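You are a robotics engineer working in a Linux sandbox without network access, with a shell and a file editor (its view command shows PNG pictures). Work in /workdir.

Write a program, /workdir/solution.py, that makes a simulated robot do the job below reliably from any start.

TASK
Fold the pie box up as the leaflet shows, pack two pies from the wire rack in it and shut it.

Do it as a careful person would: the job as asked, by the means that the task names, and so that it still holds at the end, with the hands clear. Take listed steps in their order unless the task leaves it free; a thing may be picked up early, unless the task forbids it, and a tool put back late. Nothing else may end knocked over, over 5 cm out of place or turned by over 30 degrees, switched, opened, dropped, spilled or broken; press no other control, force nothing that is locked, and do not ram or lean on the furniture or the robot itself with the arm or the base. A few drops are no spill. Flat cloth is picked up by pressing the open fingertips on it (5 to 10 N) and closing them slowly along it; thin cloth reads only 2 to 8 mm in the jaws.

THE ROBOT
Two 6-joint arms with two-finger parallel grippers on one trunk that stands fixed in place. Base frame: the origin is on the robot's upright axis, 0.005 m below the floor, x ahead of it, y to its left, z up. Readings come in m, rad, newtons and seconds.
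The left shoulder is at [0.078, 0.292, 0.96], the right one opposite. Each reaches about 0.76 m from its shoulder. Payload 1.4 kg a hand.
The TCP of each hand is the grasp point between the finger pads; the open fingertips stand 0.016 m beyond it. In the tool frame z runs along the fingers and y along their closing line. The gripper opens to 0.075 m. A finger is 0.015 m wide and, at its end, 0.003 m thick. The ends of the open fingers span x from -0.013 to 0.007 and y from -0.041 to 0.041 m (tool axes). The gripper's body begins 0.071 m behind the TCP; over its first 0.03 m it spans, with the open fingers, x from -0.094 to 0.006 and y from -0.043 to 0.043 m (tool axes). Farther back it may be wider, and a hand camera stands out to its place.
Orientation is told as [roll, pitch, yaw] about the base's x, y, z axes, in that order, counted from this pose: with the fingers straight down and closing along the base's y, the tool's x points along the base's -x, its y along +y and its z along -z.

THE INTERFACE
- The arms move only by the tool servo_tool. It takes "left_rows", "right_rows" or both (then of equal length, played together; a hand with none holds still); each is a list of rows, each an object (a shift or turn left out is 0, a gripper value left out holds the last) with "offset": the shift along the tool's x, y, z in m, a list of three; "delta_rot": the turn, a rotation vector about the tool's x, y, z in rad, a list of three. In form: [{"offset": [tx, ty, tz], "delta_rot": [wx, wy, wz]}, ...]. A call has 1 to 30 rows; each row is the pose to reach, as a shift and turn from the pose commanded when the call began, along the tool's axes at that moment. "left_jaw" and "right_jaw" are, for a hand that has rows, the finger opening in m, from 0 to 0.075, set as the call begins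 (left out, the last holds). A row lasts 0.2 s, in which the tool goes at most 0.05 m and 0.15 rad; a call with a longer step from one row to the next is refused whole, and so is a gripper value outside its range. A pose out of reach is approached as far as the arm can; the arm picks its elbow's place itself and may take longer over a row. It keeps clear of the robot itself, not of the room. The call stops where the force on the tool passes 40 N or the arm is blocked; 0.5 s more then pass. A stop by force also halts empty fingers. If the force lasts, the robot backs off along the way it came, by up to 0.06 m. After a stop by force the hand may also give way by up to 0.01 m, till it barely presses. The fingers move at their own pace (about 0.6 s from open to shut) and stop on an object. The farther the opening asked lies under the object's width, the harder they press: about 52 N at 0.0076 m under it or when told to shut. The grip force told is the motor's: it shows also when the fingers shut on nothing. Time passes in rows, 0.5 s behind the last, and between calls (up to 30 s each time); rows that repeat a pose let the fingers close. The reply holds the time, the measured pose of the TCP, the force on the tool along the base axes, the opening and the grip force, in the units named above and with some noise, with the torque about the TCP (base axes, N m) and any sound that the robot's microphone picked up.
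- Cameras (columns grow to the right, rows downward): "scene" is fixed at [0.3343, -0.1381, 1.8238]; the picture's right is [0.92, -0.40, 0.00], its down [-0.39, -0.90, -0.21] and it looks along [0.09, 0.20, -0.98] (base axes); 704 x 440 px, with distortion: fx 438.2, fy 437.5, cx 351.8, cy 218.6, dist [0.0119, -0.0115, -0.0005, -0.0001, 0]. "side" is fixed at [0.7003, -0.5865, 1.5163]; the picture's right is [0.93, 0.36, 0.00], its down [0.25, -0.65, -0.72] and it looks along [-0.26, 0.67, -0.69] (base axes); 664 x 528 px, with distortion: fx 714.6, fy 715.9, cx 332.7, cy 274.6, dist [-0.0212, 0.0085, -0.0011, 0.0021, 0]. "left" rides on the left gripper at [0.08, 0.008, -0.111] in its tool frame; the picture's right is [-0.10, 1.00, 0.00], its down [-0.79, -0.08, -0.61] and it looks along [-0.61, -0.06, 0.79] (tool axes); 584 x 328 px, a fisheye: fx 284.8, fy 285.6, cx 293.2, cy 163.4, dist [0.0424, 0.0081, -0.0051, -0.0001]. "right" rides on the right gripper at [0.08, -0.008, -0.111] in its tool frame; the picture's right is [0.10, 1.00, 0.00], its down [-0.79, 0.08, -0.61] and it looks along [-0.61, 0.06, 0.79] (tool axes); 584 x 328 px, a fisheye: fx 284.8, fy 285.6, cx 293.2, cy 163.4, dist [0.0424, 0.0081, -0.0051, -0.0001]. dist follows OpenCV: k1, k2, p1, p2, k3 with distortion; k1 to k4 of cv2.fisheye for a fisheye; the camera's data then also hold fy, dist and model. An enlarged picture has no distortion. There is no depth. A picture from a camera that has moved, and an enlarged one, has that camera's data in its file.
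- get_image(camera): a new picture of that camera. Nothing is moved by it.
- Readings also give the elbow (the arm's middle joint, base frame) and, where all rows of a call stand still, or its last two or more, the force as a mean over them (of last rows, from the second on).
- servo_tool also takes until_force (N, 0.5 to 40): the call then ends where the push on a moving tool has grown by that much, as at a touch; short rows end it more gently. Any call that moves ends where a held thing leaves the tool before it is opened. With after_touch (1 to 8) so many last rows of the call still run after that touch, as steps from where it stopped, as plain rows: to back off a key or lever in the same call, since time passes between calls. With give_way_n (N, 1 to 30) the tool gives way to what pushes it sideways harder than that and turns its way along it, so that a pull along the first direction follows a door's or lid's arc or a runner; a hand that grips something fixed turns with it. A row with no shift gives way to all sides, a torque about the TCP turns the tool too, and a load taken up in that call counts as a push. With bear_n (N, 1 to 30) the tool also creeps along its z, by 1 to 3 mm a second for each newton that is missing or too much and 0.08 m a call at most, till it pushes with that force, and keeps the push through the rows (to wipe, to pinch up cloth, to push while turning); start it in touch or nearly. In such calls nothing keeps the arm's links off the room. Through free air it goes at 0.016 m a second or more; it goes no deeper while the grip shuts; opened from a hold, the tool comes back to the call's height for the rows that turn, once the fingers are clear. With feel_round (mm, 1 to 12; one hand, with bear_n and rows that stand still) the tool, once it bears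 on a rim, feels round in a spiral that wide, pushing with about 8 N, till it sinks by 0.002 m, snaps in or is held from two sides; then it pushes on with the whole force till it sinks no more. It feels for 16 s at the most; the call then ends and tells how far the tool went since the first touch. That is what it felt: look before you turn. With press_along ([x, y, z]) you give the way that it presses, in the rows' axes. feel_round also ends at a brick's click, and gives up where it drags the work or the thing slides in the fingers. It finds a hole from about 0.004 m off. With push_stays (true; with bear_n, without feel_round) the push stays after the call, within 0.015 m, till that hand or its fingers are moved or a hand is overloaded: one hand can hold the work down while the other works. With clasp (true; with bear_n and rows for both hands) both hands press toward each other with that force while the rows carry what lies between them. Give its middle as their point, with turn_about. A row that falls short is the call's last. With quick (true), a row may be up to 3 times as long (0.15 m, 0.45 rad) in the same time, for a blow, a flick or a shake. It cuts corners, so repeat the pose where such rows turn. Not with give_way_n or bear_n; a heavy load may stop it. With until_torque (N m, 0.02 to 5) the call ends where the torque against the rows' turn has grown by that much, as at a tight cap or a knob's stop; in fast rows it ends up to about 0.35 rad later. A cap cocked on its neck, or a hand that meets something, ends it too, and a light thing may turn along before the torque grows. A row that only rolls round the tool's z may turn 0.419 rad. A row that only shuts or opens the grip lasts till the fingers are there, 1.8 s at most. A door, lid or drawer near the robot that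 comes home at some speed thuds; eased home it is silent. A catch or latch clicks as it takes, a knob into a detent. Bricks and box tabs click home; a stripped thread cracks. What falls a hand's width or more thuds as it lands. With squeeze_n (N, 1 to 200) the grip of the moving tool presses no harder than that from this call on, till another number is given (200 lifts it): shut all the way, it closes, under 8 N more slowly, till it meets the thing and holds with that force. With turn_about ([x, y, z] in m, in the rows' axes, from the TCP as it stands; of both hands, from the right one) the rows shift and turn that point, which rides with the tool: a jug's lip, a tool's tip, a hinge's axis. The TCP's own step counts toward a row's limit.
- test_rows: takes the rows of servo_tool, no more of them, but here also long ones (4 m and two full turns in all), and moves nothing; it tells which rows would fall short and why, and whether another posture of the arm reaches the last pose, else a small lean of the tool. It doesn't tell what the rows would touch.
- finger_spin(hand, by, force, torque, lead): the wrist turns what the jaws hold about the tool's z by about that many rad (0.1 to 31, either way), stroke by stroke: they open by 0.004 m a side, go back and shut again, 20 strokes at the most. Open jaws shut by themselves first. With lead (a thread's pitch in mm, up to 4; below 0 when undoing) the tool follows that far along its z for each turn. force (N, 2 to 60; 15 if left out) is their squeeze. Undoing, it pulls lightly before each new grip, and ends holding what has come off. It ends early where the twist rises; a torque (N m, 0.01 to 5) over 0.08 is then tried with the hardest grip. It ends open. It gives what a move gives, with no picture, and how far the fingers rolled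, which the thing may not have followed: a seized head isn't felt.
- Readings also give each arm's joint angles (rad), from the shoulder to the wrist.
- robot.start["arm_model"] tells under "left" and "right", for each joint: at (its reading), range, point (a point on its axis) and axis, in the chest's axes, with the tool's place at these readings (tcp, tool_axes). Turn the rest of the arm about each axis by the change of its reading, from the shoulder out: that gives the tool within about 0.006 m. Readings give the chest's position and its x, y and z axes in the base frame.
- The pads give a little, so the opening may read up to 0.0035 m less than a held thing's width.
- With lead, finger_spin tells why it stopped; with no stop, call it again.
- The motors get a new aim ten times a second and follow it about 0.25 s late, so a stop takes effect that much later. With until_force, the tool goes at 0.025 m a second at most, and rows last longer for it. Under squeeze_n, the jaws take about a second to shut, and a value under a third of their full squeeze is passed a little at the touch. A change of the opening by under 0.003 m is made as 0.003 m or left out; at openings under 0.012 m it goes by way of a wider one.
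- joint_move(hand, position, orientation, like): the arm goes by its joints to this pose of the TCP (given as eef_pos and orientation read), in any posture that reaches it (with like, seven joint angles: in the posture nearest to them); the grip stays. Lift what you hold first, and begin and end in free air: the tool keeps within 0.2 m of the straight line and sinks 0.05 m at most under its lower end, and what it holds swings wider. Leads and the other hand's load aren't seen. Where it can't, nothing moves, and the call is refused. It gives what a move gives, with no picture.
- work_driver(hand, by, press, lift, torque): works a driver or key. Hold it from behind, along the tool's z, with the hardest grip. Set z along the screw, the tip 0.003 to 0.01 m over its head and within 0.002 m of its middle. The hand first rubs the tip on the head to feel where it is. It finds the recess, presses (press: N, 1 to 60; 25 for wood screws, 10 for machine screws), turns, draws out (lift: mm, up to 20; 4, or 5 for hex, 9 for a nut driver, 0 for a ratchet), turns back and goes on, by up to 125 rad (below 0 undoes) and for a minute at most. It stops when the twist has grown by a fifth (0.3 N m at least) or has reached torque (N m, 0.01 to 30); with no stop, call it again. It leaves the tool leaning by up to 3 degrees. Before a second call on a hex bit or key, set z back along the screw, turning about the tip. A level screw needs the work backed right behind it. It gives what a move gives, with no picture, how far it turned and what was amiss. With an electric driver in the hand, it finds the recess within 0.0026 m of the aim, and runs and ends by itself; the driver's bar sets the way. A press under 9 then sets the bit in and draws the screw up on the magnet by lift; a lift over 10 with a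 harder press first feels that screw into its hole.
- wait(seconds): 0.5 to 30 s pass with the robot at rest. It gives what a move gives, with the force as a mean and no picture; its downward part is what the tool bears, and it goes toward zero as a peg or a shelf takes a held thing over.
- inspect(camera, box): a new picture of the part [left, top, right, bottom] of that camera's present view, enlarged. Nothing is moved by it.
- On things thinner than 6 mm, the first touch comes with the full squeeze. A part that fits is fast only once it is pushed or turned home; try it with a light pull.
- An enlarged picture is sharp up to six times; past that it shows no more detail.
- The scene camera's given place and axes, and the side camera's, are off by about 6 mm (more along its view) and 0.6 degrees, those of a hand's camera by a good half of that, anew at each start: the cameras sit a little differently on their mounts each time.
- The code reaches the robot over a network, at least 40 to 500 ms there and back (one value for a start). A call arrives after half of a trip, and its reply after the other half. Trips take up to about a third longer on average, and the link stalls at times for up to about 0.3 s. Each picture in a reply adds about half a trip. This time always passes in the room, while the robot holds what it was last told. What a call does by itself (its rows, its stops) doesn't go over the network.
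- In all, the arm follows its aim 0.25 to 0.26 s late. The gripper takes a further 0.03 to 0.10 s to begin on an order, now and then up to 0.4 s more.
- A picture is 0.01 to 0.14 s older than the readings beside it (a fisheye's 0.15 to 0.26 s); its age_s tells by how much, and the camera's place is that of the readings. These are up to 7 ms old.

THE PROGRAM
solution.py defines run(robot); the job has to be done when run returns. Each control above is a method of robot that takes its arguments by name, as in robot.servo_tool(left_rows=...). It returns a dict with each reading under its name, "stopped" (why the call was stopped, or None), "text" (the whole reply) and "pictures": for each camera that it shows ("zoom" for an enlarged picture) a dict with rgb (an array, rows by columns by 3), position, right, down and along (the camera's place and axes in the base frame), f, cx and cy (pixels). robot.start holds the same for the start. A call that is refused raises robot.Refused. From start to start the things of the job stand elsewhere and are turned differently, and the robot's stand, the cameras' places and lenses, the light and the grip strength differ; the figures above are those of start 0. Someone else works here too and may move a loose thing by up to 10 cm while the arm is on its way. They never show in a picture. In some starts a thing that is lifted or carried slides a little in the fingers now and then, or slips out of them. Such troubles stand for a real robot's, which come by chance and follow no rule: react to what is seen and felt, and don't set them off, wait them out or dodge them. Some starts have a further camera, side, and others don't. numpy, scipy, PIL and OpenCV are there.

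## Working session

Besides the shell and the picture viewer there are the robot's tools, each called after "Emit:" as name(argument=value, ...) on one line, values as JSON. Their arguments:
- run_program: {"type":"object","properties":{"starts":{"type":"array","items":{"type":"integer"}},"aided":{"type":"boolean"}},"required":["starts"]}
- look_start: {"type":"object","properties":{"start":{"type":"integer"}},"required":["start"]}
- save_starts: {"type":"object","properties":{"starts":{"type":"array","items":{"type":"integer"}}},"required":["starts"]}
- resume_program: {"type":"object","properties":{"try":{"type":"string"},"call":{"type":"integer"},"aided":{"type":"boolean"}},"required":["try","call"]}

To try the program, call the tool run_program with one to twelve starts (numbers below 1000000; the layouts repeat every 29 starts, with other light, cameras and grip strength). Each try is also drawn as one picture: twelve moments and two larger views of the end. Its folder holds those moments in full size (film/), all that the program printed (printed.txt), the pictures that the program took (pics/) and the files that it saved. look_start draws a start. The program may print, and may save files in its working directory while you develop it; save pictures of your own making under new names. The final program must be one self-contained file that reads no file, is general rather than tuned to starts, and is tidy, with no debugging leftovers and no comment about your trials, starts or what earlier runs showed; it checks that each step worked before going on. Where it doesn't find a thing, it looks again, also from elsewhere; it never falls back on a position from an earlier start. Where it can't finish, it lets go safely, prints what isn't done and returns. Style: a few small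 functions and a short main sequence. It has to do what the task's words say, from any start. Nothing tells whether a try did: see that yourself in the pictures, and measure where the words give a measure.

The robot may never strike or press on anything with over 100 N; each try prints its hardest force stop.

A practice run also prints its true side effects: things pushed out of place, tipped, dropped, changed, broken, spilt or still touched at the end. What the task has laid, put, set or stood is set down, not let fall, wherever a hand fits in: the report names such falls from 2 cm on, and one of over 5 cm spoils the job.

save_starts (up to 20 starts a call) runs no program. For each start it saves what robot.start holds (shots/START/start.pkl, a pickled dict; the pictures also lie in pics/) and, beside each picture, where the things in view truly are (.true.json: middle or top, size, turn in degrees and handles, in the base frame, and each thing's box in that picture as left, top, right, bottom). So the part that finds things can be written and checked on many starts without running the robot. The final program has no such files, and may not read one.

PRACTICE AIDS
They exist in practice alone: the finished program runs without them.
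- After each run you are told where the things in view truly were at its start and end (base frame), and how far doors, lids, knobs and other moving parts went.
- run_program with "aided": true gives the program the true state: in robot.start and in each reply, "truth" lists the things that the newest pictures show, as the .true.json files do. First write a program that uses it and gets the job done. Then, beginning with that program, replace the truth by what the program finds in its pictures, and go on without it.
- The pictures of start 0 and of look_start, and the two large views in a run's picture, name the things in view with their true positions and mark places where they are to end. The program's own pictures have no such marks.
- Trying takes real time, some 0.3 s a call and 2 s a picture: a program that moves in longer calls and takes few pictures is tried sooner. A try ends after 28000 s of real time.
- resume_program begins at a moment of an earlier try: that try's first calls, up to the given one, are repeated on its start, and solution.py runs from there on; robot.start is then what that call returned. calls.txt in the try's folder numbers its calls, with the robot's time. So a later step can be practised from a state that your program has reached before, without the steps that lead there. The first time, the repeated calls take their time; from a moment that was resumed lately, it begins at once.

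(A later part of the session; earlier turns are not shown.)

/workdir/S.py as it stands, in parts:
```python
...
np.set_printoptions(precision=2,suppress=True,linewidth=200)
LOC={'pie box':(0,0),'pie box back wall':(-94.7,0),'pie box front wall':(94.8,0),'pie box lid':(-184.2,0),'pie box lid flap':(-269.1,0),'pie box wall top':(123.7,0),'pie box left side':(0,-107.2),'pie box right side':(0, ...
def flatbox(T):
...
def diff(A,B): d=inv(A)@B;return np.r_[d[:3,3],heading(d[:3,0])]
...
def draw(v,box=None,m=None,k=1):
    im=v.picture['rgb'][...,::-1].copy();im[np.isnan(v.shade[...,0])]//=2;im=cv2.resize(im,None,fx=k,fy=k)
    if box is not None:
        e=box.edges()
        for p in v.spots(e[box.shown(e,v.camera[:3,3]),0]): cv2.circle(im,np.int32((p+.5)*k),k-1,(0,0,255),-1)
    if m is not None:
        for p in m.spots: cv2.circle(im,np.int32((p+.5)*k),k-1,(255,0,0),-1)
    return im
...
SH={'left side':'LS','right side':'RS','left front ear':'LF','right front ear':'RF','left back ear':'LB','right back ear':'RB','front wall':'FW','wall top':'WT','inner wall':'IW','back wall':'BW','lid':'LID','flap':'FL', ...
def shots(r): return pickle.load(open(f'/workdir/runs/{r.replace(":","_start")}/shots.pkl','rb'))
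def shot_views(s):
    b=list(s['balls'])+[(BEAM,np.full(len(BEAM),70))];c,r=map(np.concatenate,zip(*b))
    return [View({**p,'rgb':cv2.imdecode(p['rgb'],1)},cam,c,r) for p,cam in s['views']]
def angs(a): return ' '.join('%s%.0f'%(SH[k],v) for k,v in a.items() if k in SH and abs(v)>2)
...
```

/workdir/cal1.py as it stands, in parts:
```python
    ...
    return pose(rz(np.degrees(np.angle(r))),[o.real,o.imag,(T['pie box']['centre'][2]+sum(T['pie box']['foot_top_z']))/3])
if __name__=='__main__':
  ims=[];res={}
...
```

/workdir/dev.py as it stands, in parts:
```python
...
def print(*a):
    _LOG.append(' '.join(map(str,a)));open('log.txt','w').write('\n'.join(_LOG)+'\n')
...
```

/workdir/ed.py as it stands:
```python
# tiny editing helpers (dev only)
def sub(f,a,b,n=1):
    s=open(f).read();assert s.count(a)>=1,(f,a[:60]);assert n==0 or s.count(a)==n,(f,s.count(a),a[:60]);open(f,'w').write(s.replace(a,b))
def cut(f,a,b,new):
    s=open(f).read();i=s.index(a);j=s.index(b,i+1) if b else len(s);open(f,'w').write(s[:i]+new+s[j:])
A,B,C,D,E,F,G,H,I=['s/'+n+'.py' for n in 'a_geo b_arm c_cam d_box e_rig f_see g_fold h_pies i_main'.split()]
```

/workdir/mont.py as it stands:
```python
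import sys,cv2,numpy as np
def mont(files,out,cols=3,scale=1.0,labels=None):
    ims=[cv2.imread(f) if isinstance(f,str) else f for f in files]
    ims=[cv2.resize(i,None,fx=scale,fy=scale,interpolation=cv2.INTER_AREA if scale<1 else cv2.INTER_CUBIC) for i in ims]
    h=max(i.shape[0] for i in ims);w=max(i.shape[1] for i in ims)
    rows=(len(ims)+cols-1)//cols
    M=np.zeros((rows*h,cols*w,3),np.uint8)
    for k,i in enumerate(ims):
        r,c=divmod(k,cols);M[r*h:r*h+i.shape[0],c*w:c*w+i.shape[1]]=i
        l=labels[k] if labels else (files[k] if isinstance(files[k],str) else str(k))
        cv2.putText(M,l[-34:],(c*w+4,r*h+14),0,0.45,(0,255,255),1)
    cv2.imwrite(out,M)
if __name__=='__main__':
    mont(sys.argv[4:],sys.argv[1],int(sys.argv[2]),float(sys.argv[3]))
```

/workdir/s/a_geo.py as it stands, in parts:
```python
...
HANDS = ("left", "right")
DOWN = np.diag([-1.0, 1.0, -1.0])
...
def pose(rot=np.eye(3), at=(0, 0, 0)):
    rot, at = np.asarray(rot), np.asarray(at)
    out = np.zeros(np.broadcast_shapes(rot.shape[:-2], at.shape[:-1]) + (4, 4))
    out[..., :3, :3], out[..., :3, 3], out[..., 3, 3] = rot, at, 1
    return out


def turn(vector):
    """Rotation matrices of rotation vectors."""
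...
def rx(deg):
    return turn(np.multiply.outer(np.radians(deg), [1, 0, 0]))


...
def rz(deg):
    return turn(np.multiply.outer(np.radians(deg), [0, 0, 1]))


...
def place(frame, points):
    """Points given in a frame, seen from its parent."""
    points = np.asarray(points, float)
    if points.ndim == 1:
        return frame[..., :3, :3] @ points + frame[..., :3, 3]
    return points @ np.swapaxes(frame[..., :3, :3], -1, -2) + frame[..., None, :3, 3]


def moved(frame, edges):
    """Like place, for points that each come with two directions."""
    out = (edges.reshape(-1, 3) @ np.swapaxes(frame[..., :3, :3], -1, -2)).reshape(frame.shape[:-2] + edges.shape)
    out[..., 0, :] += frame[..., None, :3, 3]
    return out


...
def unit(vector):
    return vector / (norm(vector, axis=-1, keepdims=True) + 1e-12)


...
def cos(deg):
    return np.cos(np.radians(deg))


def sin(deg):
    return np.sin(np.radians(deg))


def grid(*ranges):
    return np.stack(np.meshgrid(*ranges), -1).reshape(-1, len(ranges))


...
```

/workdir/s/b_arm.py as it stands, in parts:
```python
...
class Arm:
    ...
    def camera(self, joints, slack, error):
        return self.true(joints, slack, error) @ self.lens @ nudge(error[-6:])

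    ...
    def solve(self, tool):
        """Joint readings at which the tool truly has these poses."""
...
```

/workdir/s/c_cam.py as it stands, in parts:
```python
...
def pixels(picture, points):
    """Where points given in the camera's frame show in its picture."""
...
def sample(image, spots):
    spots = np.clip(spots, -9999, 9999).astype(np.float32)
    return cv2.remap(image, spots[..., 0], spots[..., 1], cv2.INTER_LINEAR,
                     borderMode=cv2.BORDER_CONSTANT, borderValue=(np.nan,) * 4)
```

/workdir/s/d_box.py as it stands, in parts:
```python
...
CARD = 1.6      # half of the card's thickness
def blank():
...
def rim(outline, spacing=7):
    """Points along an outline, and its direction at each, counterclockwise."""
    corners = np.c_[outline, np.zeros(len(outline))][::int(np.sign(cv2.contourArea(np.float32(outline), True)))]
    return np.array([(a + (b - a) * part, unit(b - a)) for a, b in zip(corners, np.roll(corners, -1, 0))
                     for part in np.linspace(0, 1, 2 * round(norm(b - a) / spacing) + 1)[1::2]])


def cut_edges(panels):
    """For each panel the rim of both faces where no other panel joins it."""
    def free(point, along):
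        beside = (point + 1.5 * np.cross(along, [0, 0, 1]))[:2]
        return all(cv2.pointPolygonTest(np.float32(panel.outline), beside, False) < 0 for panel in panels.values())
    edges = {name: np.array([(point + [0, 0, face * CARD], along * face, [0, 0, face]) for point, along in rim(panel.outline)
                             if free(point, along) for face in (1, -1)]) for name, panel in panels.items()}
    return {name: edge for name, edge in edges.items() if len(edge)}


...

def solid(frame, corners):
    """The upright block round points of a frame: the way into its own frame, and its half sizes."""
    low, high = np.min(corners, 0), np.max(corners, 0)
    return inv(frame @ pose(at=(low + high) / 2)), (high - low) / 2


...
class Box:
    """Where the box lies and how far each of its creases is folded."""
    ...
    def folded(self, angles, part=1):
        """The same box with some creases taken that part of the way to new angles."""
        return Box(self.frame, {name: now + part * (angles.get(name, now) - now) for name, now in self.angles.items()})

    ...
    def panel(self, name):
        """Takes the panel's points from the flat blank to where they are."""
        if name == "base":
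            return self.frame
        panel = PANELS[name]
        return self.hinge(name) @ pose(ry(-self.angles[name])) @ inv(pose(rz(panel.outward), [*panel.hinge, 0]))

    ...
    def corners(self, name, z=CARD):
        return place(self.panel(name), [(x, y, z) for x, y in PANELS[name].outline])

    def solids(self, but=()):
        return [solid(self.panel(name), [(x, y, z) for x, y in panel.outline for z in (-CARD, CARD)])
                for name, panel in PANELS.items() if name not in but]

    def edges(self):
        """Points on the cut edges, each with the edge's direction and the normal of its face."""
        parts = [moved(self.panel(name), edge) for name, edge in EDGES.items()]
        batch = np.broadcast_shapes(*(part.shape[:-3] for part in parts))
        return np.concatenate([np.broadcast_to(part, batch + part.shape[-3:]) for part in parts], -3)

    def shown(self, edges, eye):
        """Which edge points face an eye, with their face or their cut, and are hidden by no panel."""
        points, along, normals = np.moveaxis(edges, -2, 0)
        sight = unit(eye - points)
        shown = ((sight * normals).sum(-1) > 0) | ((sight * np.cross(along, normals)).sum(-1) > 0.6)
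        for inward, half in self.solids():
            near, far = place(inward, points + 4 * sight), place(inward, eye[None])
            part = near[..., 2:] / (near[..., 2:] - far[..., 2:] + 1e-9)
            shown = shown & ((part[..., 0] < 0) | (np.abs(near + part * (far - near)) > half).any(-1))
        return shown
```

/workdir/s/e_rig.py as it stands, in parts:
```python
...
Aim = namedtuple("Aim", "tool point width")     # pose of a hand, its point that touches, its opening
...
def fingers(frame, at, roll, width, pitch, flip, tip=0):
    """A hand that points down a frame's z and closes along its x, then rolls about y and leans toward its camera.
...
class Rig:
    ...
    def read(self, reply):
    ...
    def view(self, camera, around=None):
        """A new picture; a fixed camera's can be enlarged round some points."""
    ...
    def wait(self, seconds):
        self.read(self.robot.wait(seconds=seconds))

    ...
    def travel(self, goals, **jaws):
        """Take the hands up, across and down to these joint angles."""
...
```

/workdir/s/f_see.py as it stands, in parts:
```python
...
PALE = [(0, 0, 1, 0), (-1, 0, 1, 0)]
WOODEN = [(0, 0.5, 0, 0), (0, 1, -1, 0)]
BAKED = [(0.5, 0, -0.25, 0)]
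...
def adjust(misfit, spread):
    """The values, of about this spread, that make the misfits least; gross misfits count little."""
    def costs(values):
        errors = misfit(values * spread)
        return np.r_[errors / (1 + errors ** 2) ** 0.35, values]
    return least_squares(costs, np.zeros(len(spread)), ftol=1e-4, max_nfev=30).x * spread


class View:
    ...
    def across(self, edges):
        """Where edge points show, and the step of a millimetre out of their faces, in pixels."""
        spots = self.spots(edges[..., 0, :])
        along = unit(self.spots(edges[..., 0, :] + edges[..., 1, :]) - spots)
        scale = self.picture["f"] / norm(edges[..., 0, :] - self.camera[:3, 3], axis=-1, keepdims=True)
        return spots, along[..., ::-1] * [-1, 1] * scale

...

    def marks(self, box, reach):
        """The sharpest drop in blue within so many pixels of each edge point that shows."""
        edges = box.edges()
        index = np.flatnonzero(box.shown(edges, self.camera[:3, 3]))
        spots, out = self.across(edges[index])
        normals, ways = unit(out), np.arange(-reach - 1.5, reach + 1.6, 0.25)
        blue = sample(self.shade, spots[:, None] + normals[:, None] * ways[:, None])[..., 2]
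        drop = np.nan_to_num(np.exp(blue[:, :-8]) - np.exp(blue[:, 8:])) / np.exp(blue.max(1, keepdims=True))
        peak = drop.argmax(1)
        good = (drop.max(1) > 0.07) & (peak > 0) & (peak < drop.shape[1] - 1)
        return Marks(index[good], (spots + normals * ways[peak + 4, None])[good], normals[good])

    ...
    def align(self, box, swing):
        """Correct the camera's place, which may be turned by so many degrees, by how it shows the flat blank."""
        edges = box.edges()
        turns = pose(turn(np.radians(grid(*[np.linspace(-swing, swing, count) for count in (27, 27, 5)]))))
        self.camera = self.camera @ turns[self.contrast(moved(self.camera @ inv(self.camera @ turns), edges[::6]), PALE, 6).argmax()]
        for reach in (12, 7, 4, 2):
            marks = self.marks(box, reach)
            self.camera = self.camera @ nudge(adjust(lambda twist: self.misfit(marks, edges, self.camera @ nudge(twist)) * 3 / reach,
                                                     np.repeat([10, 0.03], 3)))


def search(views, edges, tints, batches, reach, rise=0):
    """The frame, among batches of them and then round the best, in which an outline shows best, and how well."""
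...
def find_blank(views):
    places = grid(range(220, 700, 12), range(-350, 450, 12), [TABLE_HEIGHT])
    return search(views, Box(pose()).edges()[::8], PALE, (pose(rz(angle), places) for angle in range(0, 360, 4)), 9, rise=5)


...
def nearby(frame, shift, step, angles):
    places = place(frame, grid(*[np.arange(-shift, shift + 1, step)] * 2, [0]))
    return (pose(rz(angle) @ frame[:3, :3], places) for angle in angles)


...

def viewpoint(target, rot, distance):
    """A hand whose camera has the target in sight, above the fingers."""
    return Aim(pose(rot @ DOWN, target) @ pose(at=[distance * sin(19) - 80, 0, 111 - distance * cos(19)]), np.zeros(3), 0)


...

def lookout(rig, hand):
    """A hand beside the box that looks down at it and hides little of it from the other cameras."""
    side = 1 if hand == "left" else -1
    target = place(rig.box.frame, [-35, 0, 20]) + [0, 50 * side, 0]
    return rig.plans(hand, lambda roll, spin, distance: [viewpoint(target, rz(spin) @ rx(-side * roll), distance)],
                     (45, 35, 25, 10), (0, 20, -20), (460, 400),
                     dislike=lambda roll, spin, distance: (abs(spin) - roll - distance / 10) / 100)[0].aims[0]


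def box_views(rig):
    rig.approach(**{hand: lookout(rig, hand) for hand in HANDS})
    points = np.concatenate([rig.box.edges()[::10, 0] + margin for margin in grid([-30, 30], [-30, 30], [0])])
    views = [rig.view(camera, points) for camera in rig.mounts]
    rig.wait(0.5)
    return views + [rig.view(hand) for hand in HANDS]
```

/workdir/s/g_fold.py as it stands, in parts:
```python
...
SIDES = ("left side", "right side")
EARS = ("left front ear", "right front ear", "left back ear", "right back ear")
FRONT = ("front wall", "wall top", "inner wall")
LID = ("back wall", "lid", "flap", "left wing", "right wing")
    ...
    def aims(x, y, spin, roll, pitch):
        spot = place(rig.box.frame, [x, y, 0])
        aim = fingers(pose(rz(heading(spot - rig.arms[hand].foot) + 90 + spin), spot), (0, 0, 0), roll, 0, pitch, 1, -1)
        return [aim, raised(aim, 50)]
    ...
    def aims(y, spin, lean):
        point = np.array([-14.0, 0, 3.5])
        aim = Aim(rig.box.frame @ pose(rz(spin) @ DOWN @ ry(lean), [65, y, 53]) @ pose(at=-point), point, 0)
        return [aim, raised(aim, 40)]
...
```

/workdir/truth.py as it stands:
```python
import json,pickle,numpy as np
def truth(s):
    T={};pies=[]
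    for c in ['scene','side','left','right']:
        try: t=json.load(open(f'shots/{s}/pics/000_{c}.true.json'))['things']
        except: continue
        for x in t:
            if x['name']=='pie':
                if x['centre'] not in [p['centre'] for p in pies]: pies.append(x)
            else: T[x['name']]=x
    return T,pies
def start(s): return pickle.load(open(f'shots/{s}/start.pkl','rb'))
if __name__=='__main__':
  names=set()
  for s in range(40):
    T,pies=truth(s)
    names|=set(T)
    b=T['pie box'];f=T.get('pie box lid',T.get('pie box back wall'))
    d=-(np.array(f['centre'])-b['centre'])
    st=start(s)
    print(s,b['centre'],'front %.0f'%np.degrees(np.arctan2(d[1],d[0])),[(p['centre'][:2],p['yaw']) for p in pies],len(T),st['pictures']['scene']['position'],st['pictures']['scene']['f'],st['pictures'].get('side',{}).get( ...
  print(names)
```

View /workdir/v/a.jpg

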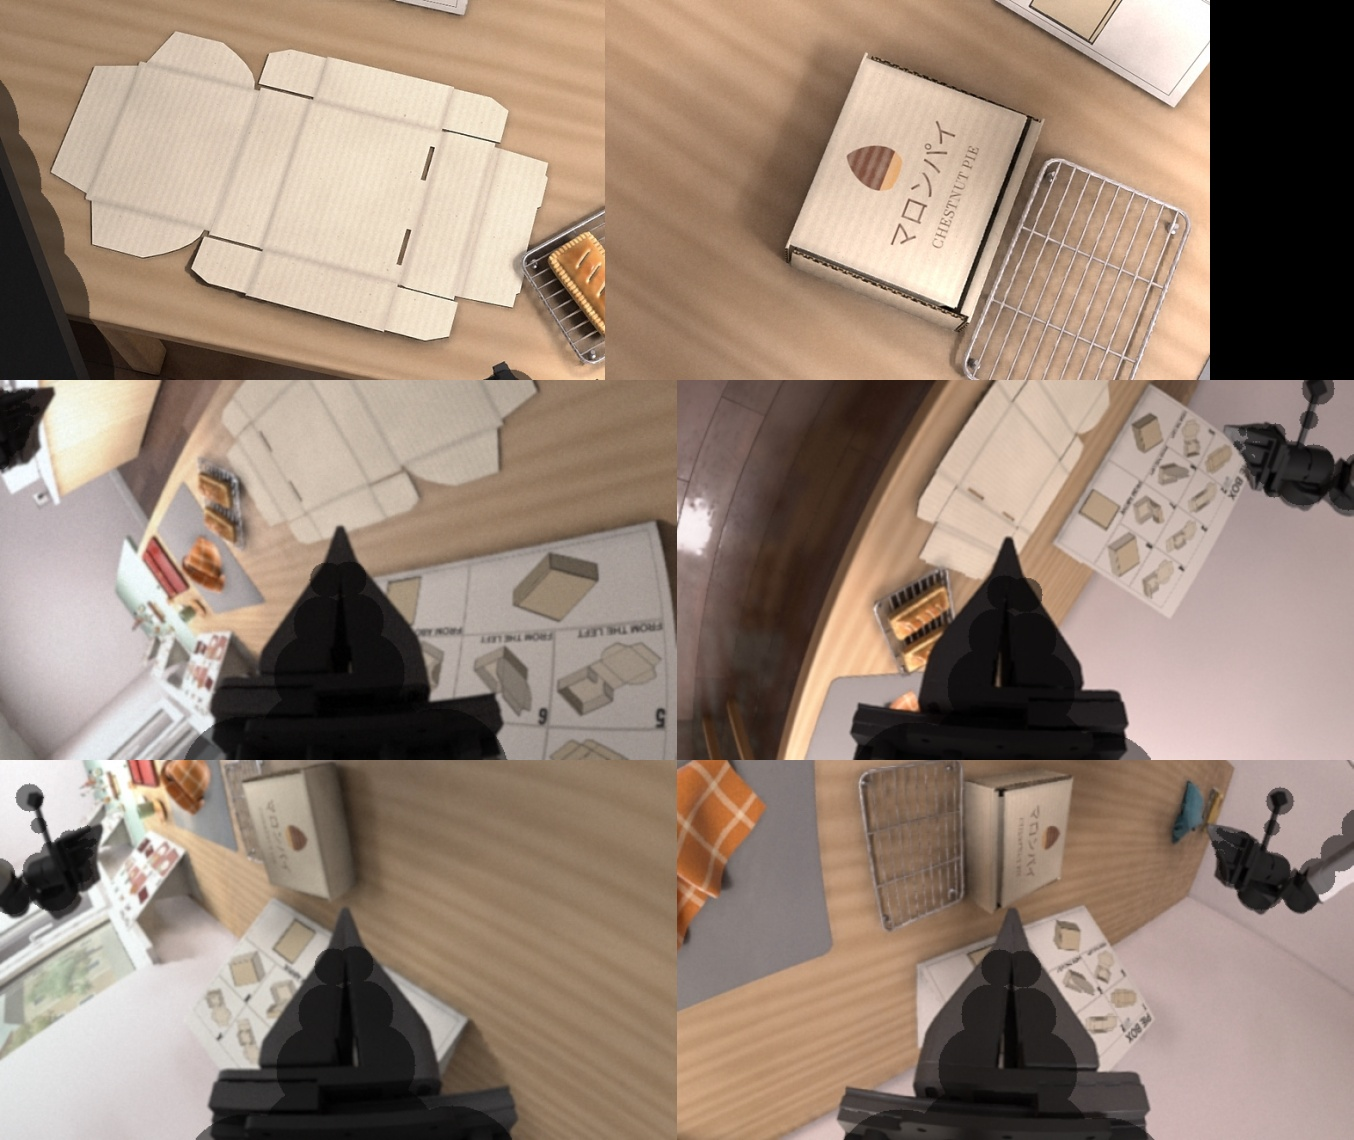

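```bash
cd /workdir && python3 - <<'E'
from ed import *
cut(D,"def cut_edges(","def solid(",'''def panel_edges(name):
    """Points on the rim of a panel's faces, each with the crease that has to be folded to make it an edge, if any."""
    for point, along in rim(PANELS[name].outline):
        out = np.cross(along, [0, 0, 1])
        joined = [one for one, panel in PANELS.items()
                  if cv2.pointPolygonTest(np.float32(panel.outline), (point + 1.5 * out)[:2], False) >= 0]
        if not joined:
            yield from (((point + [0, 0, face * CARD], along * face, [0, 0, face]), None) for face in (1, -1))
        else:
            yield (point + out - [0, 0, CARD], -along, [0, 0, -1]), name if joined[0] == PANELS[name].parent else joined[0]


PANELS = blank()
EDGES = {name: np.array([edge for edge, _ in panel_edges(name)]) for name in PANELS}
CREASES = np.array([crease for name in PANELS for _, crease in panel_edges(name)])


''')
cut(D,"    def edges(self)",None,'''    def edges(self):
        """Points on the edges, each with the edge's direction and the normal of its face."""
        parts = [moved(self.panel(name), edge) for name, edge in EDGES.items()]
        batch = np.broadcast_shapes(*(part.shape[:-3] for part in parts))
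        return np.concatenate([np.broadcast_to(part, batch + part.shape[-3:]) for part in parts], -3)

    def shown(self, eye, among=slice(None)):
        """Which edge points face an eye, with their face or their cut, and are hidden by no panel."""
        points, along, normals = np.moveaxis(self.edges()[..., among, :, :], -2, 0)
        sight = unit(eye - points)
        sharp = {None: True, **{name: np.max(angle) > 45 for name, angle in self.angles.items()}}
        shown = ((sight * normals).sum(-1) > 0) | ((sight * np.cross(along, normals)).sum(-1) > 0.6) & np.equal(CREASES[among], None)
        for inward, half in self.solids():
            near, far = place(inward, points + 4 * sight), place(inward, eye[None])
            part = near[..., 2:] / (near[..., 2:] - far[..., 2:] + 1e-9)
            shown = shown & ((part[..., 0] < 0) | (np.abs(near + part * (far - near)) > half).any(-1))
        return shown & [sharp[name] for name in CREASES[among]]

    def outline(self, eye=(0, 0, 2000)):
        """The edge points that show from there, in the box's own frame."""
        return moved(inv(self.frame), self.edges()[self.shown(np.array(eye))])


''') if 0 else None
s=open(D).read();a=s.index("    def edges(self)")
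open(D,'w').write(s[:a]+'''    def edges(self):
        """Points on the edges, each with the edge's direction and the normal of its face."""
        parts = [moved(self.panel(name), edge) for name, edge in EDGES.items()]
        batch = np.broadcast_shapes(*(part.shape[:-3] for part in parts))
        return np.concatenate([np.broadcast_to(part, batch + part.shape[-3:]) for part in parts], -3)

    def shown(self, eye, among=slice(None)):
        """Which edge points face an eye, with their face or their cut, and are hidden by no panel."""
        points, along, normals = np.moveaxis(self.edges()[..., among, :, :], -2, 0)
        sight, cut = unit(eye - points), np.equal(CREASES[among], None)
        sharp = np.isin(CREASES[among], [name for name, angle in self.angles.items() if np.max(angle) > 45])
        shown = (cut | sharp) & ((sight * normals).sum(-1) > 0) | cut & ((sight * np.cross(along, normals)).sum(-1) > 0.6)
        for inward, half in self.solids():
            near, far = place(inward, points + 4 * sight), place(inward, eye[None])
            part = near[..., 2:] / (near[..., 2:] - far[..., 2:] + 1e-9)
            shown = shown & ((part[..., 0] < 0) | (np.abs(near + part * (far - near)) > half).any(-1))
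        return shown

    def outline(self, eye=(0, 0, 2000)):
        """The edge points that show from there, in the box's own frame."""
        return moved(inv(self.frame), self.edges()[self.shown(np.array(eye))])


''')
sub(F,"index = np.flatnonzero(box.shown(edges, self.camera[:3, 3]))","index = np.flatnonzero(box.shown(self.camera[:3, 3]))")
sub(F,"moved(self.camera @ inv(self.camera @ turns), edges[::6])","moved(self.camera @ inv(self.camera @ turns) @ box.frame, box.outline()[::3])")
sub(F,"Box(pose()).edges()[::8]","Box(pose()).outline()[::4]")
E
cat > trk.py <<'E'
from S import *
def evidence(view,edges,reach):
    spots,out=view.across(edges);out=unit(out)*reach
    step=(sample(view.shade,spots-out)-sample(view.shade,spots+out))@np.transpose([(0,0,1,0),(-1.7,0,1.7,0)])
    return np.nan_to_num(np.clip(step.max(-1)/0.3,0,1)-0.35)
def scan(views,box,name):
    angles=box.angles[name]+np.arange(-120,121,1.5);angles=angles[(angles>-35)&(angles<150)]
    boxes=box.folded({name:angles});edges=boxes.edges()
    moving=np.flatnonzero(norm((edges[0]-edges[-1])[:,0],axis=-1)>8)
    score=sum((evidence(v,edges[:,moving],2.2)*boxes.shown(v.camera[:3,3],moving)).sum(1) for v in views)
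    score-=(2+len(moving)/40)*np.log1p(np.abs(angles-box.angles[name])/8)
    return box.folded({name:angles[score.argmax()]})
def refine(views,box,reach):
    marks=[v.marks(box,reach) for v in views]
    def changed(x): return Box(box.frame@pose(rz(x[2]),[x[0],x[1],0]),{n:a+d for (n,a),d in zip(box.angles.items(),x[3:])})
    def cams(x): return [v.camera@pose(turn(t)) for v,t in zip(views,x[18:].reshape(-1,3))]
    def misfit(x):
        e=changed(x).edges()
        return np.concatenate([v.misfit(m,e,c) for v,m,c in zip(views,marks,cams(x))])*2/reach
    x=adjust(misfit,np.r_[2,2,1,[1.5]*15,[1e-5]*3,[0.002]*6])
    for v,c in zip(views,cams(x)): v.camera=c
    return changed(x),np.mean(np.abs(misfit(x))<1.5),x[18:]*285
def track(views,box):
    t=time.time()
    frame,seen=search(views[:1],box.outline(views[0].camera[:3,3])[::2],[(0,0,1,0)],nearby(box.frame,60,4,np.arange(-16,17,2)),4)
    box=Box(frame,box.angles);t1=time.time()
    for name in list(PANELS)[1:]: box=scan(views,box,name)
    t2=time.time()
    for reach in (4,2.5):
        box,fit,tw=refine(views,box,reach)
        if reach==4: T=tw
    return box,'seen %.2f fit %.2f tw %.1f t %.1f %.1f %.1f'%(seen,fit,np.abs(T).max(),t1-t,t2-t1,time.time()-t2)
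def test(r,idx=None,verbose=True):
    for i,s in enumerate(shots(r)):
        if s['tilt']>5: break
        if idx is not None and i not in idx: continue
        V=shot_views(s);V=[V[0]]+V[-2:];T,A=s['true'];b,info=track(V,Box(**s['guess']))
        d=diff(T,b.frame)[[0,1,3]]
        bad=' '.join('%s%.0f>%.0f'%(SH[k],A[k],b.angles[k]) for k in A if abs(A[k]-b.angles[k])>3)
        print(r,i,np.round(d,1),info,bad,flush=True)
    return V,b
if __name__=='__main__':
    for r in sys.argv[1:]: test(r)
E
python3 trk.py 060:1 2>&1 | tail -40
```

```text
060:1 0 [-0.1  0.1  0.1] seen 0.84 fit 0.98 tw 1.3 t 0.5 0.9 0.9 
060:1 1 [-0.1  0.4  0.1] seen 0.83 fit 0.98 tw 1.0 t 0.4 0.8 1.2 
060:1 2 [-0.2  0.1  0.1] seen 0.72 fit 0.98 tw 1.6 t 0.5 0.9 1.0 
060:1 3 [-0.3 -0.   0. ] seen 0.68 fit 0.98 tw 1.6 t 0.4 0.9 1.0 
060:1 4 [-0.1  0.1  0.2] seen 0.60 fit 0.96 tw 1.1 t 0.5 0.9 1.0 
060:1 5 [-0.1  0.3  0.3] seen 0.68 fit 0.96 tw 1.6 t 0.5 0.9 1.0 
060:1 6 [-0.   0.2  0.2] seen 0.66 fit 0.96 tw 1.5 t 0.5 0.9 1.0 
060:1 7 [-0.3  0.1  0. ] seen 0.83 fit 0.96 tw 1.2 t 0.5 0.9 1.0 
060:1 8 [-0.4  0.1  0.1] seen 0.84 fit 0.95 tw 0.9 t 0.5 0.9 1.1 
060:1 9 [-0.5  0.4  0. ] seen 0.68 fit 0.95 tw 1.6 t 0.5 0.9 1.1 
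060:1 10 [-0.3  0.7  0.3] seen 0.65 fit 0.95 tw 1.5 t 0.5 0.9 1.0 
060:1 11 [-0.6  0.9  0.3] seen 0.66 fit 0.95 tw 1.2 t 0.5 0.8 1.0 
060:1 12 [-0.4  0.8  0.3] seen 0.87 fit 0.95 tw 1.8 t 0.5 0.8 1.0 
060:1 13 [-0.5  0.8  0.3] seen 0.77 fit 0.94 tw 1.5 t 0.5 0.9 0.9 
060:1 14 [-0.6  0.6  0.2] seen 0.84 fit 0.94 tw 1.6 t 0.5 0.8 0.9 
060:1 15 [-0.7  0.3  0.1] seen 0.80 fit 0.94 tw 1.8 t 0.6 0.9 1.0 
060:1 16 [-0.6  0.8  0.3] seen 0.79 fit 0.94 tw 1.8 t 0.7 0.9 1.0 
060:1 17 [-0.5  0.5 -0. ] seen 0.80 fit 0.92 tw 2.0 t 0.6 0.8 1.1 
060:1 18 [-0.7  0.5  0.1] seen 0.78 fit 0.93 tw 1.2 t 0.6 0.9 1.0 
060:1 19 [-1.4  0.8  0. ] seen 0.69 fit 0.91 tw 1.5 t 0.5 0.9 1.0 LF90>83 WT80>99 IW100>90 RF90>83
060:1 20 [-1.5  1.   0. ] seen 0.71 fit 0.89 tw 1.1 t 0.6 0.9 1.0 LF90>83 IW88>99 RF90>83
060:1 21 [-1.   1.   0.2] seen 0.51 fit 0.91 tw 1.3 t 0.6 0.8 1.1 LF90>83 WT91>100 RF90>84
060:1 22 [-1.9  0.8  0.2] seen 0.51 fit 0.93 tw 1.3 t 0.6 0.8 1.0 LF90>94 WT91>100 RF90>83
060:1 23 [-2.1 -0.2  0.1] seen 0.80 fit 0.91 tw 2.1 t 0.6 0.9 1.2 LF90>53 WT91>103 RF90>40
060:1 24 [-2.1  1.   0.2] seen 0.72 fit 0.90 tw 2.8 t 0.6 0.9 1.1 LF90>52 LB92>4 WT91>104 RF90>44
060:1 25 [-2.2  0.7  0.2] seen 0.73 fit 0.92 tw 2.6 t 0.7 1.0 1.2 LF90>38 LB92>2 WT91>98 RF90>82
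060:1 26 [-2.4  0.9  0.4] seen 0.72 fit 0.91 tw 2.7 t 0.7 0.9 1.2 LF90>38 LB92>2 WT91>103 RF90>43
060:1 27 [-2.5  0.6  0.3] seen 0.76 fit 0.92 tw 2.3 t 0.7 0.9 1.0 LF90>53 LB92>4 WT91>98 RF90>42
060:1 28 [-2.6  0.7  0.3] seen 0.75 fit 0.93 tw 2.5 t 0.6 0.9 1.1 LF90>54 WT93>99 IW86>91 RF90>44
060:1 29 [-2.3  0.8  0.3] seen 0.76 fit 0.94 tw 2.5 t 0.7 1.0 1.1 WT93>100 IW86>90 RF90>95
060:1 30 [-2.3  0.2  0.2] seen 0.74 fit 0.93 tw 2.6 t 0.6 0.9 1.2 LF90>107 WT93>100
060:1 31 [ 3.2  1.1 -0.1] seen 0.56 fit 0.90 tw 2.4 t 0.6 0.9 1.4 RB90>83 FW90>96 BW41>37 RF90>95
060:1 32 [-3.3  1.   0.4] seen 0.64 fit 0.82 tw 1.9 t 0.5 0.9 1.3 LF90>101 LB89>81 WT93>109 LW90>104 FL89>85 RW90>69 RF90>104
```

```bash
cd /workdir && sed -i 's/box.shown(e,v.camera\[:3,3\])/box.shown(v.camera[:3,3])/' S.py && python3 - <<'E'
from trk import *
L=shots('060:1');ims=[]
for i in (20,28,32):
    s=L[i];V=shot_views(s);b=Box(*s['true']);v=V[0]
    im=draw(v,b,k=2);c=np.int32(v.spots(place(b.frame,[0,0,30]))*2);h=int(v.picture['f']/norm(v.camera[:3,3]-b.frame[:3,3])*125*2)
    ims.append(cv2.resize(cv2.getRectSubPix(im,(2*h,2*h),tuple(map(float,c))),(560,560),interpolation=cv2.INTER_AREA))
cv2.imwrite('v/a.jpg',np.hstack(ims))
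E
```

```text
(no output)
```

View /workdir/v/a.jpg

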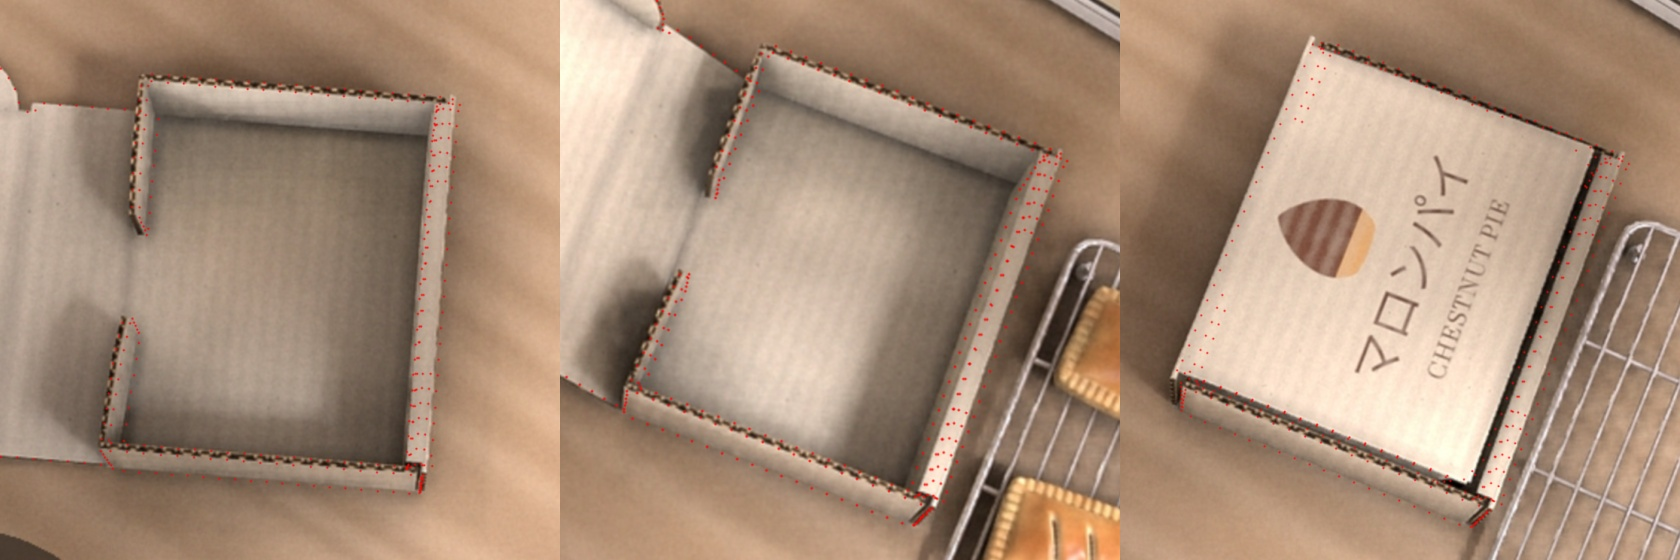

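```bash
cd /workdir && cp -r s old/s_064 && python3 - <<'E'
from ed import *
sub(D,"place(inward, points + 4 * sight)","place(inward, points)")
sub(F,"WOODEN =","BRIGHT = PALE[:1]\nWOODEN =")
sub(F,"    def marks(self",'''    def support(self, edges):
        """For each edge point, how much the picture speaks for or against an edge of pale card there."""
        spots, out = self.across(edges)
        step = (sample(self.shade, spots - 2.2 * unit(out)) - sample(self.shade, spots + 2.2 * unit(out))) @ np.transpose(PALE)
        return np.nan_to_num(np.clip((step / [0.3, 0.18]).max(-1), 0, 1) - 0.35)

    def marks(self''')
s=open(F).read();a=s.index("def lookout(")
open(F,'w').write(s[:a]+'''def lookout(rig, hand):
    """Joint angles at which a hand beside the box looks down at it and hides little of it from the scene camera."""
    arm, side = rig.arms[hand], 1 if hand == "left" else -1
    target = place(rig.box.frame, [-35, 0, 20]) + [0, 130 * side, 0]
    plans = rig.plans(hand, lambda roll, spin, distance: [viewpoint(target, rz(spin) @ rx(-side * roll), distance, 28)],
                      (35, 25, 10, -10), (0, 20, -20, 45, -45), (400, 340),
                      dislike=lambda roll, spin, distance: (abs(spin) - roll - distance / 10) / 100)
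    return arm.solve(plans[0].aims[0].tool) if plans else arm.rest


def box_views(rig):
    rig.travel({hand: lookout(rig, hand) for hand in HANDS}, left=0, right=0)
    views = [rig.view("scene", np.concatenate([rig.box.edges()[::10, 0] + margin for margin in grid([-40, 40], [-40, 40], [0])]))]
    rig.wait(0.5)
    return views + [rig.view(hand) for hand in HANDS]


def find_box(views, box):
    """The place near its last one where a box of this shape shows best, and how well."""
    return search(views, box.outline(views[0].camera[:3, 3])[::3], BRIGHT, nearby(box.frame, 120, 5, range(-30, 31, 3)), 5)


def find_angle(views, box, name):
    """The angle of a crease that the pictures support best; in doubt, the expected one."""
    angles = np.arange(box.angles[name] % 1.5 - 36, 150, 1.5)
    boxes = box.folded({name: angles})
    edges = boxes.edges()
    moving = np.flatnonzero(norm((edges[0] - edges[-1])[:, 0], axis=-1) > 8)
    support = sum((view.support(edges[:, moving]) * boxes.shown(view.camera[:3, 3], moving)).sum(1) for view in views)
    return angles[np.argmax(support - (2 + len(moving) / 40) * np.log1p(np.abs(angles - box.angles[name]) / 8))]


def refine(views, box, loose, reach):
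    """Fit the box's place, its loose creases and the hand cameras' bearings to the edges within so many pixels."""
    def changed(values):
        return (Box(box.frame @ pose(rz(values[2]), [*values[:2], 0]), box.angles).folded(
            {name: box.angles[name] + change for name, change in zip(loose, values[12:])}),
            [view.camera @ pose(turn(twist)) for view, twist in zip(views, values[3:12].reshape(3, 3))])

    def misfit(values):
        trial, cameras = changed(values)
        edges = trial.edges()
        return np.concatenate([view.misfit(mark, edges, camera) for view, mark, camera in zip(views, marks, cameras)]) * 2 / reach
    marks = [view.marks(box, reach) for view in views]
    box, cameras = changed(adjust(misfit, np.r_[2, 2, 1, [0.0003] * 3, [0.002] * 6, [1.5] * len(loose)]))
    for view, camera in zip(views, cameras):
        view.camera = camera
    return box


def find_folds(views, guesses, loose):
    """The box as the pictures show it, and how well the first of them supports that."""
    (frame, _), box = max(((find_box(views[:1], guess), guess) for guess in guesses), key=lambda found: found[0][1])
    box = Box(frame, box.angles)
    for name in loose:
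        box = box.folded({name: find_angle(views, box, name)})
    for reach in (4, 2.5):
        box = refine(views, box, loose, reach)
    return box, views[0].support(box.edges()[None, box.shown(views[0].camera[:3, 3])]).mean()


''')
sub(F,'''def viewpoint(target, rot, distance):
    """A hand whose camera has the target in sight, above the fingers."""
    return Aim(pose(rot @ DOWN, target) @ pose(at=[distance * sin(19) - 80, 0, 111 - distance * cos(19)]), np.zeros(3), 0)''','''def viewpoint(target, rot, distance, slant=19):
    """A hand whose camera has the target in sight, at that slant from the fingers' direction."""
    return Aim(pose(rot @ DOWN, target) @ pose(at=[distance * sin(slant) - 80, 0, 111 - distance * cos(slant)]), np.zeros(3), 0)''')
E
cat > trk.py <<'E'
from S import *
def test(r,idx=None):
    last=None;E=[];Q=[]
    for i,s in enumerate(shots(r)):
        if s['tilt']>5: break
        T,A=s['true'];g=Box(**s['guess']);prev=last;last=Box(T,A)
        if idx is not None and i not in idx: continue
        V=shot_views(s);V=[V[0]]+V[-2:]
        locked=A['wall top']>85 and A['inner wall']>80 and A['front wall']>85
        if locked: g=g.folded(dict.fromkeys(FRONT+SIDES+EARS,90))
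        b,q=find_folds(V,[g]+([Box(g.frame,prev.angles)] if prev else []),LID if locked else list(PANELS)[1:])
        d=diff(T,b.frame)[[0,1,3]];E.append(d);Q.append(q)
        bad=' '.join('%s%.0f>%.0f'%(SH[k],A[k],b.angles[k]) for k in A if abs(A[k]-b.angles[k])>(2 if k in SIDES else 4))
        if bad or abs(d).max()>2: print(r,i,np.round(d,1),'%.2f'%q,bad,flush=True)
    print(r,len(E),'mean',np.mean(E,0),'max',np.abs(E).max(0),'q %.2f'%min(Q),flush=True)
    return V,b
if __name__=='__main__':
    for r in sys.argv[1:]: test(r)
E
(python3 trk.py 060:1 060:12 060:5 059:3 062:32 > v/t1.out 2>&1 &) ; python3 trk.py 062:27 062:44 062:5 062:53 059:12 > v/t2.out 2>&1; sleep 30; cat v/t1.out v/t2.out
```

```text
060:1 19 [-1.5  0.7  0. ] 0.46 WT80>98 IW100>90 LW1>-4 RF90>83
060:1 23 [-2.8 -0.7  0.1] 0.45 
060:1 24 [-2.4 -0.9 -0.1] 0.44 
060:1 25 [-2.5 -0.7 -0.1] 0.44 
060:1 26 [-2.6 -0.8  0. ] 0.45 
060:1 27 [-2.5 -0.8  0. ] 0.44 
060:1 28 [-2.4 -0.9 -0.1] 0.41 
060:1 29 [-2.6 -0.3  0.2] 0.44 
060:1 30 [-2.6 -0.4  0.2] 0.44 
060:1 31 [-3.1 -0.6 -0. ] 0.43 
060:1 32 [-2.1 -0.5  0.3] 0.35 LW90>99 FL89>68
060:1 33 mean [-1.29 -0.17  0.12] max [3.06 0.95 0.35] q 0.35
060:12 1 [ 0.2 -0.  -0.1] 0.55 LS12>2 LF0>4
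060:12 18 [-1.1  0.6  0.3] 0.41 WT70>99 IW109>91
060:12 19 [-0.8  0.6  0.2] 0.40 WT70>83
060:12 20 [-1.1  0.3  0.2] 0.40 WT70>84
060:12 21 mean [-0.17  0.53  0.08] max [1.12 0.96 0.25] q 0.36
060:5 11 [-0.2  0.6  0.1] 0.49 LF93>-2
060:5 18 [-1.   0.8 -0. ] 0.52 WT10>4
060:5 19 [-0.6  0.  -0.2] 0.47 WT66>72 IW7>-0
060:5 20 [-1.1 -0.4 -0.2] 0.48 FW25>33 WT82>68
060:5 21 mean [-0.17  0.26 -0.05] max [1.1  0.82 0.25] q 0.45
059:3 1 [ 0.7 -0.1  0.2] 0.60 LF-0>-4
059:3 19 [-0.3  0.8  0.2] 0.48 WT79>97 IW100>91
059:3 20 [-0.3  0.9  0. ] 0.45 WT90>79 IW89>100 LW0>-4
062:27 11 [-0.1 -0.2  0. ] 0.44 RB-9>-4
062:27 17 [1.6 0.7 0. ] 0.42 LB92>4
062:27 20 mean [ 0.57 -0.24  0.07] max [1.96 0.89 0.24] q 0.31
062:44 9 mean [ 0.45  0.43 -0.3 ] max [0.67 1.03 0.46] q 0.45
062:5 0 [ 0.5  0.  -0.1] 0.60 LS0>3
062:5 20 mean [ 0.1   0.37 -0.03] max [1.   0.91 0.18] q 0.39
062:53 8 [-0.1  0.6  0.1] 0.52 RS29>31
062:53 15 [ 0.4 -0.6  0.1] 0.40 LF91>-1 RB-19>-13
062:53 16 [-0.1 -0.5  0.1] 0.40 LF91>-1 RB-19>-11
062:53 23 mean [-0.01  0.13  0.15] max [0.95 0.88 0.3 ] q 0.38
059:12 1 [0.3 0.5 0. ] 0.56 LS11>2
059:12 2 [0.5 0.3 0.1] 0.53 LS29>13 LF-0>6
059:12 15 [-0.5  0.7  0.2] 0.29 FW60>73 WT32>0 IW16>2
059:12 16 [-1.1  0.2  0.2] 0.36 WT77>100 IW102>91
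059:12 19 mean [0.03 0.32 0.08] max [1.07 0.75 0.23] q 0.29
```

```bash
cd /workdir && cat v/t1.out | tail -4; python3 - <<'E'
from trk import *
ims=[]
for r,i,name in [('062:53',15,'left front ear'),('060:5',11,'left front ear'),('062:27',17,'left back ear')]:
    s=shots(r)[i];V=shot_views(s);V=[V[0]]+V[-2:];b=Box(*s['true'])
    A=np.array([-2,0,2,4,45,88,90,92,94]);B=b.folded({name:A});e=B.edges();m=np.flatnonzero(norm((e[0]-e[-1])[:,0],axis=-1)>8)
    print(len(m),angs(s['guess']['angles']))
    for v in V: sh=B.shown(v.camera[:3,3],m);print((v.support(e[:,m])*sh).sum(1).round(1),sh.sum(1))
    row=[]
    for v in V:
        c=v.spots(b.corners(name).mean(0));h=int(v.picture['f']/norm(v.camera[:3,3]-b.frame[:3,3])*85)
        row.append(cv2.resize(cv2.getRectSubPix(draw(v),(2*h,2*h),tuple(map(float,c))),(280,280),interpolation=cv2.INTER_CUBIC))
    ims.append(np.hstack(row))
cv2.imwrite('v/a.jpg',np.vstack(ims))
E
```

```text
059:3 19 [-0.3  0.8  0.2] 0.48 WT79>97 IW100>91
059:3 20 [-0.3  0.9  0. ] 0.45 WT90>79 IW89>100 LW0>-4
059:3 22 [-0.5  0.3  0.2] 0.46 FL-14>-8
059:3 24 mean [0.63 0.18 0.17] max [1.23 0.91 0.41] q 0.45
40 LS88 LF91 LB-19 RS89 RF-19 RB-19
[ 3.3  2.6 -4.6 -7.1 -7.4 -5.9 -1.8  1.8  2.7] [28 28 28 28 27 27 27 27 27]
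[ 0.   0.   0.   0.   0.  -2.8 -2.8 -2.8 -2.8] [20 20 20 20 16 17 17 17 17]
[ 1.2 -0.3 -1.1 -1.4 -7.6 -4.6 -3.5 -3.5 -3.7] [28 28 28 28 26 25 25 25 25]
40 LS86 LF92 LB-11 RS89 RF-18 RB-18
[-2.5 -2.  -2.5 -4.2 -7.3 -7.4 -7.5 -3.4  5.7] [28 28 28 28 28 28 28 28 28]
[ 2.4  1.3 -1.  -2.3  1.9 -6.5 -6.3 -6.4 -6.4] [20 20 20 20 20 20 20 20 20]
[-1.  -0.9 -1.  -1.  -7.1 -6.6 -4.2 -0.6  2.7] [26 26 26 26 25 25 25 25 25]
40 LS88 LF92 LB92 RS87 RF92 RB-9
[-3.5 -6.  -3.2 -2.7 -3.5  2.5  4.7  2.6  6.4] [28 28 28 28 16 28 28 28 28]
[-5.1 -4.6 -3.5 -2.2 -6.9 -2.5 -1.2 -1.6 -1.9] [28 27 27 27 26 25 25 25 25]
[-1.3 -0.3  0.2  0.5 -6.2 -5.8 -5.1 -4.4 -4. ] [20 20 20 20 19 19 19 19 19]
```

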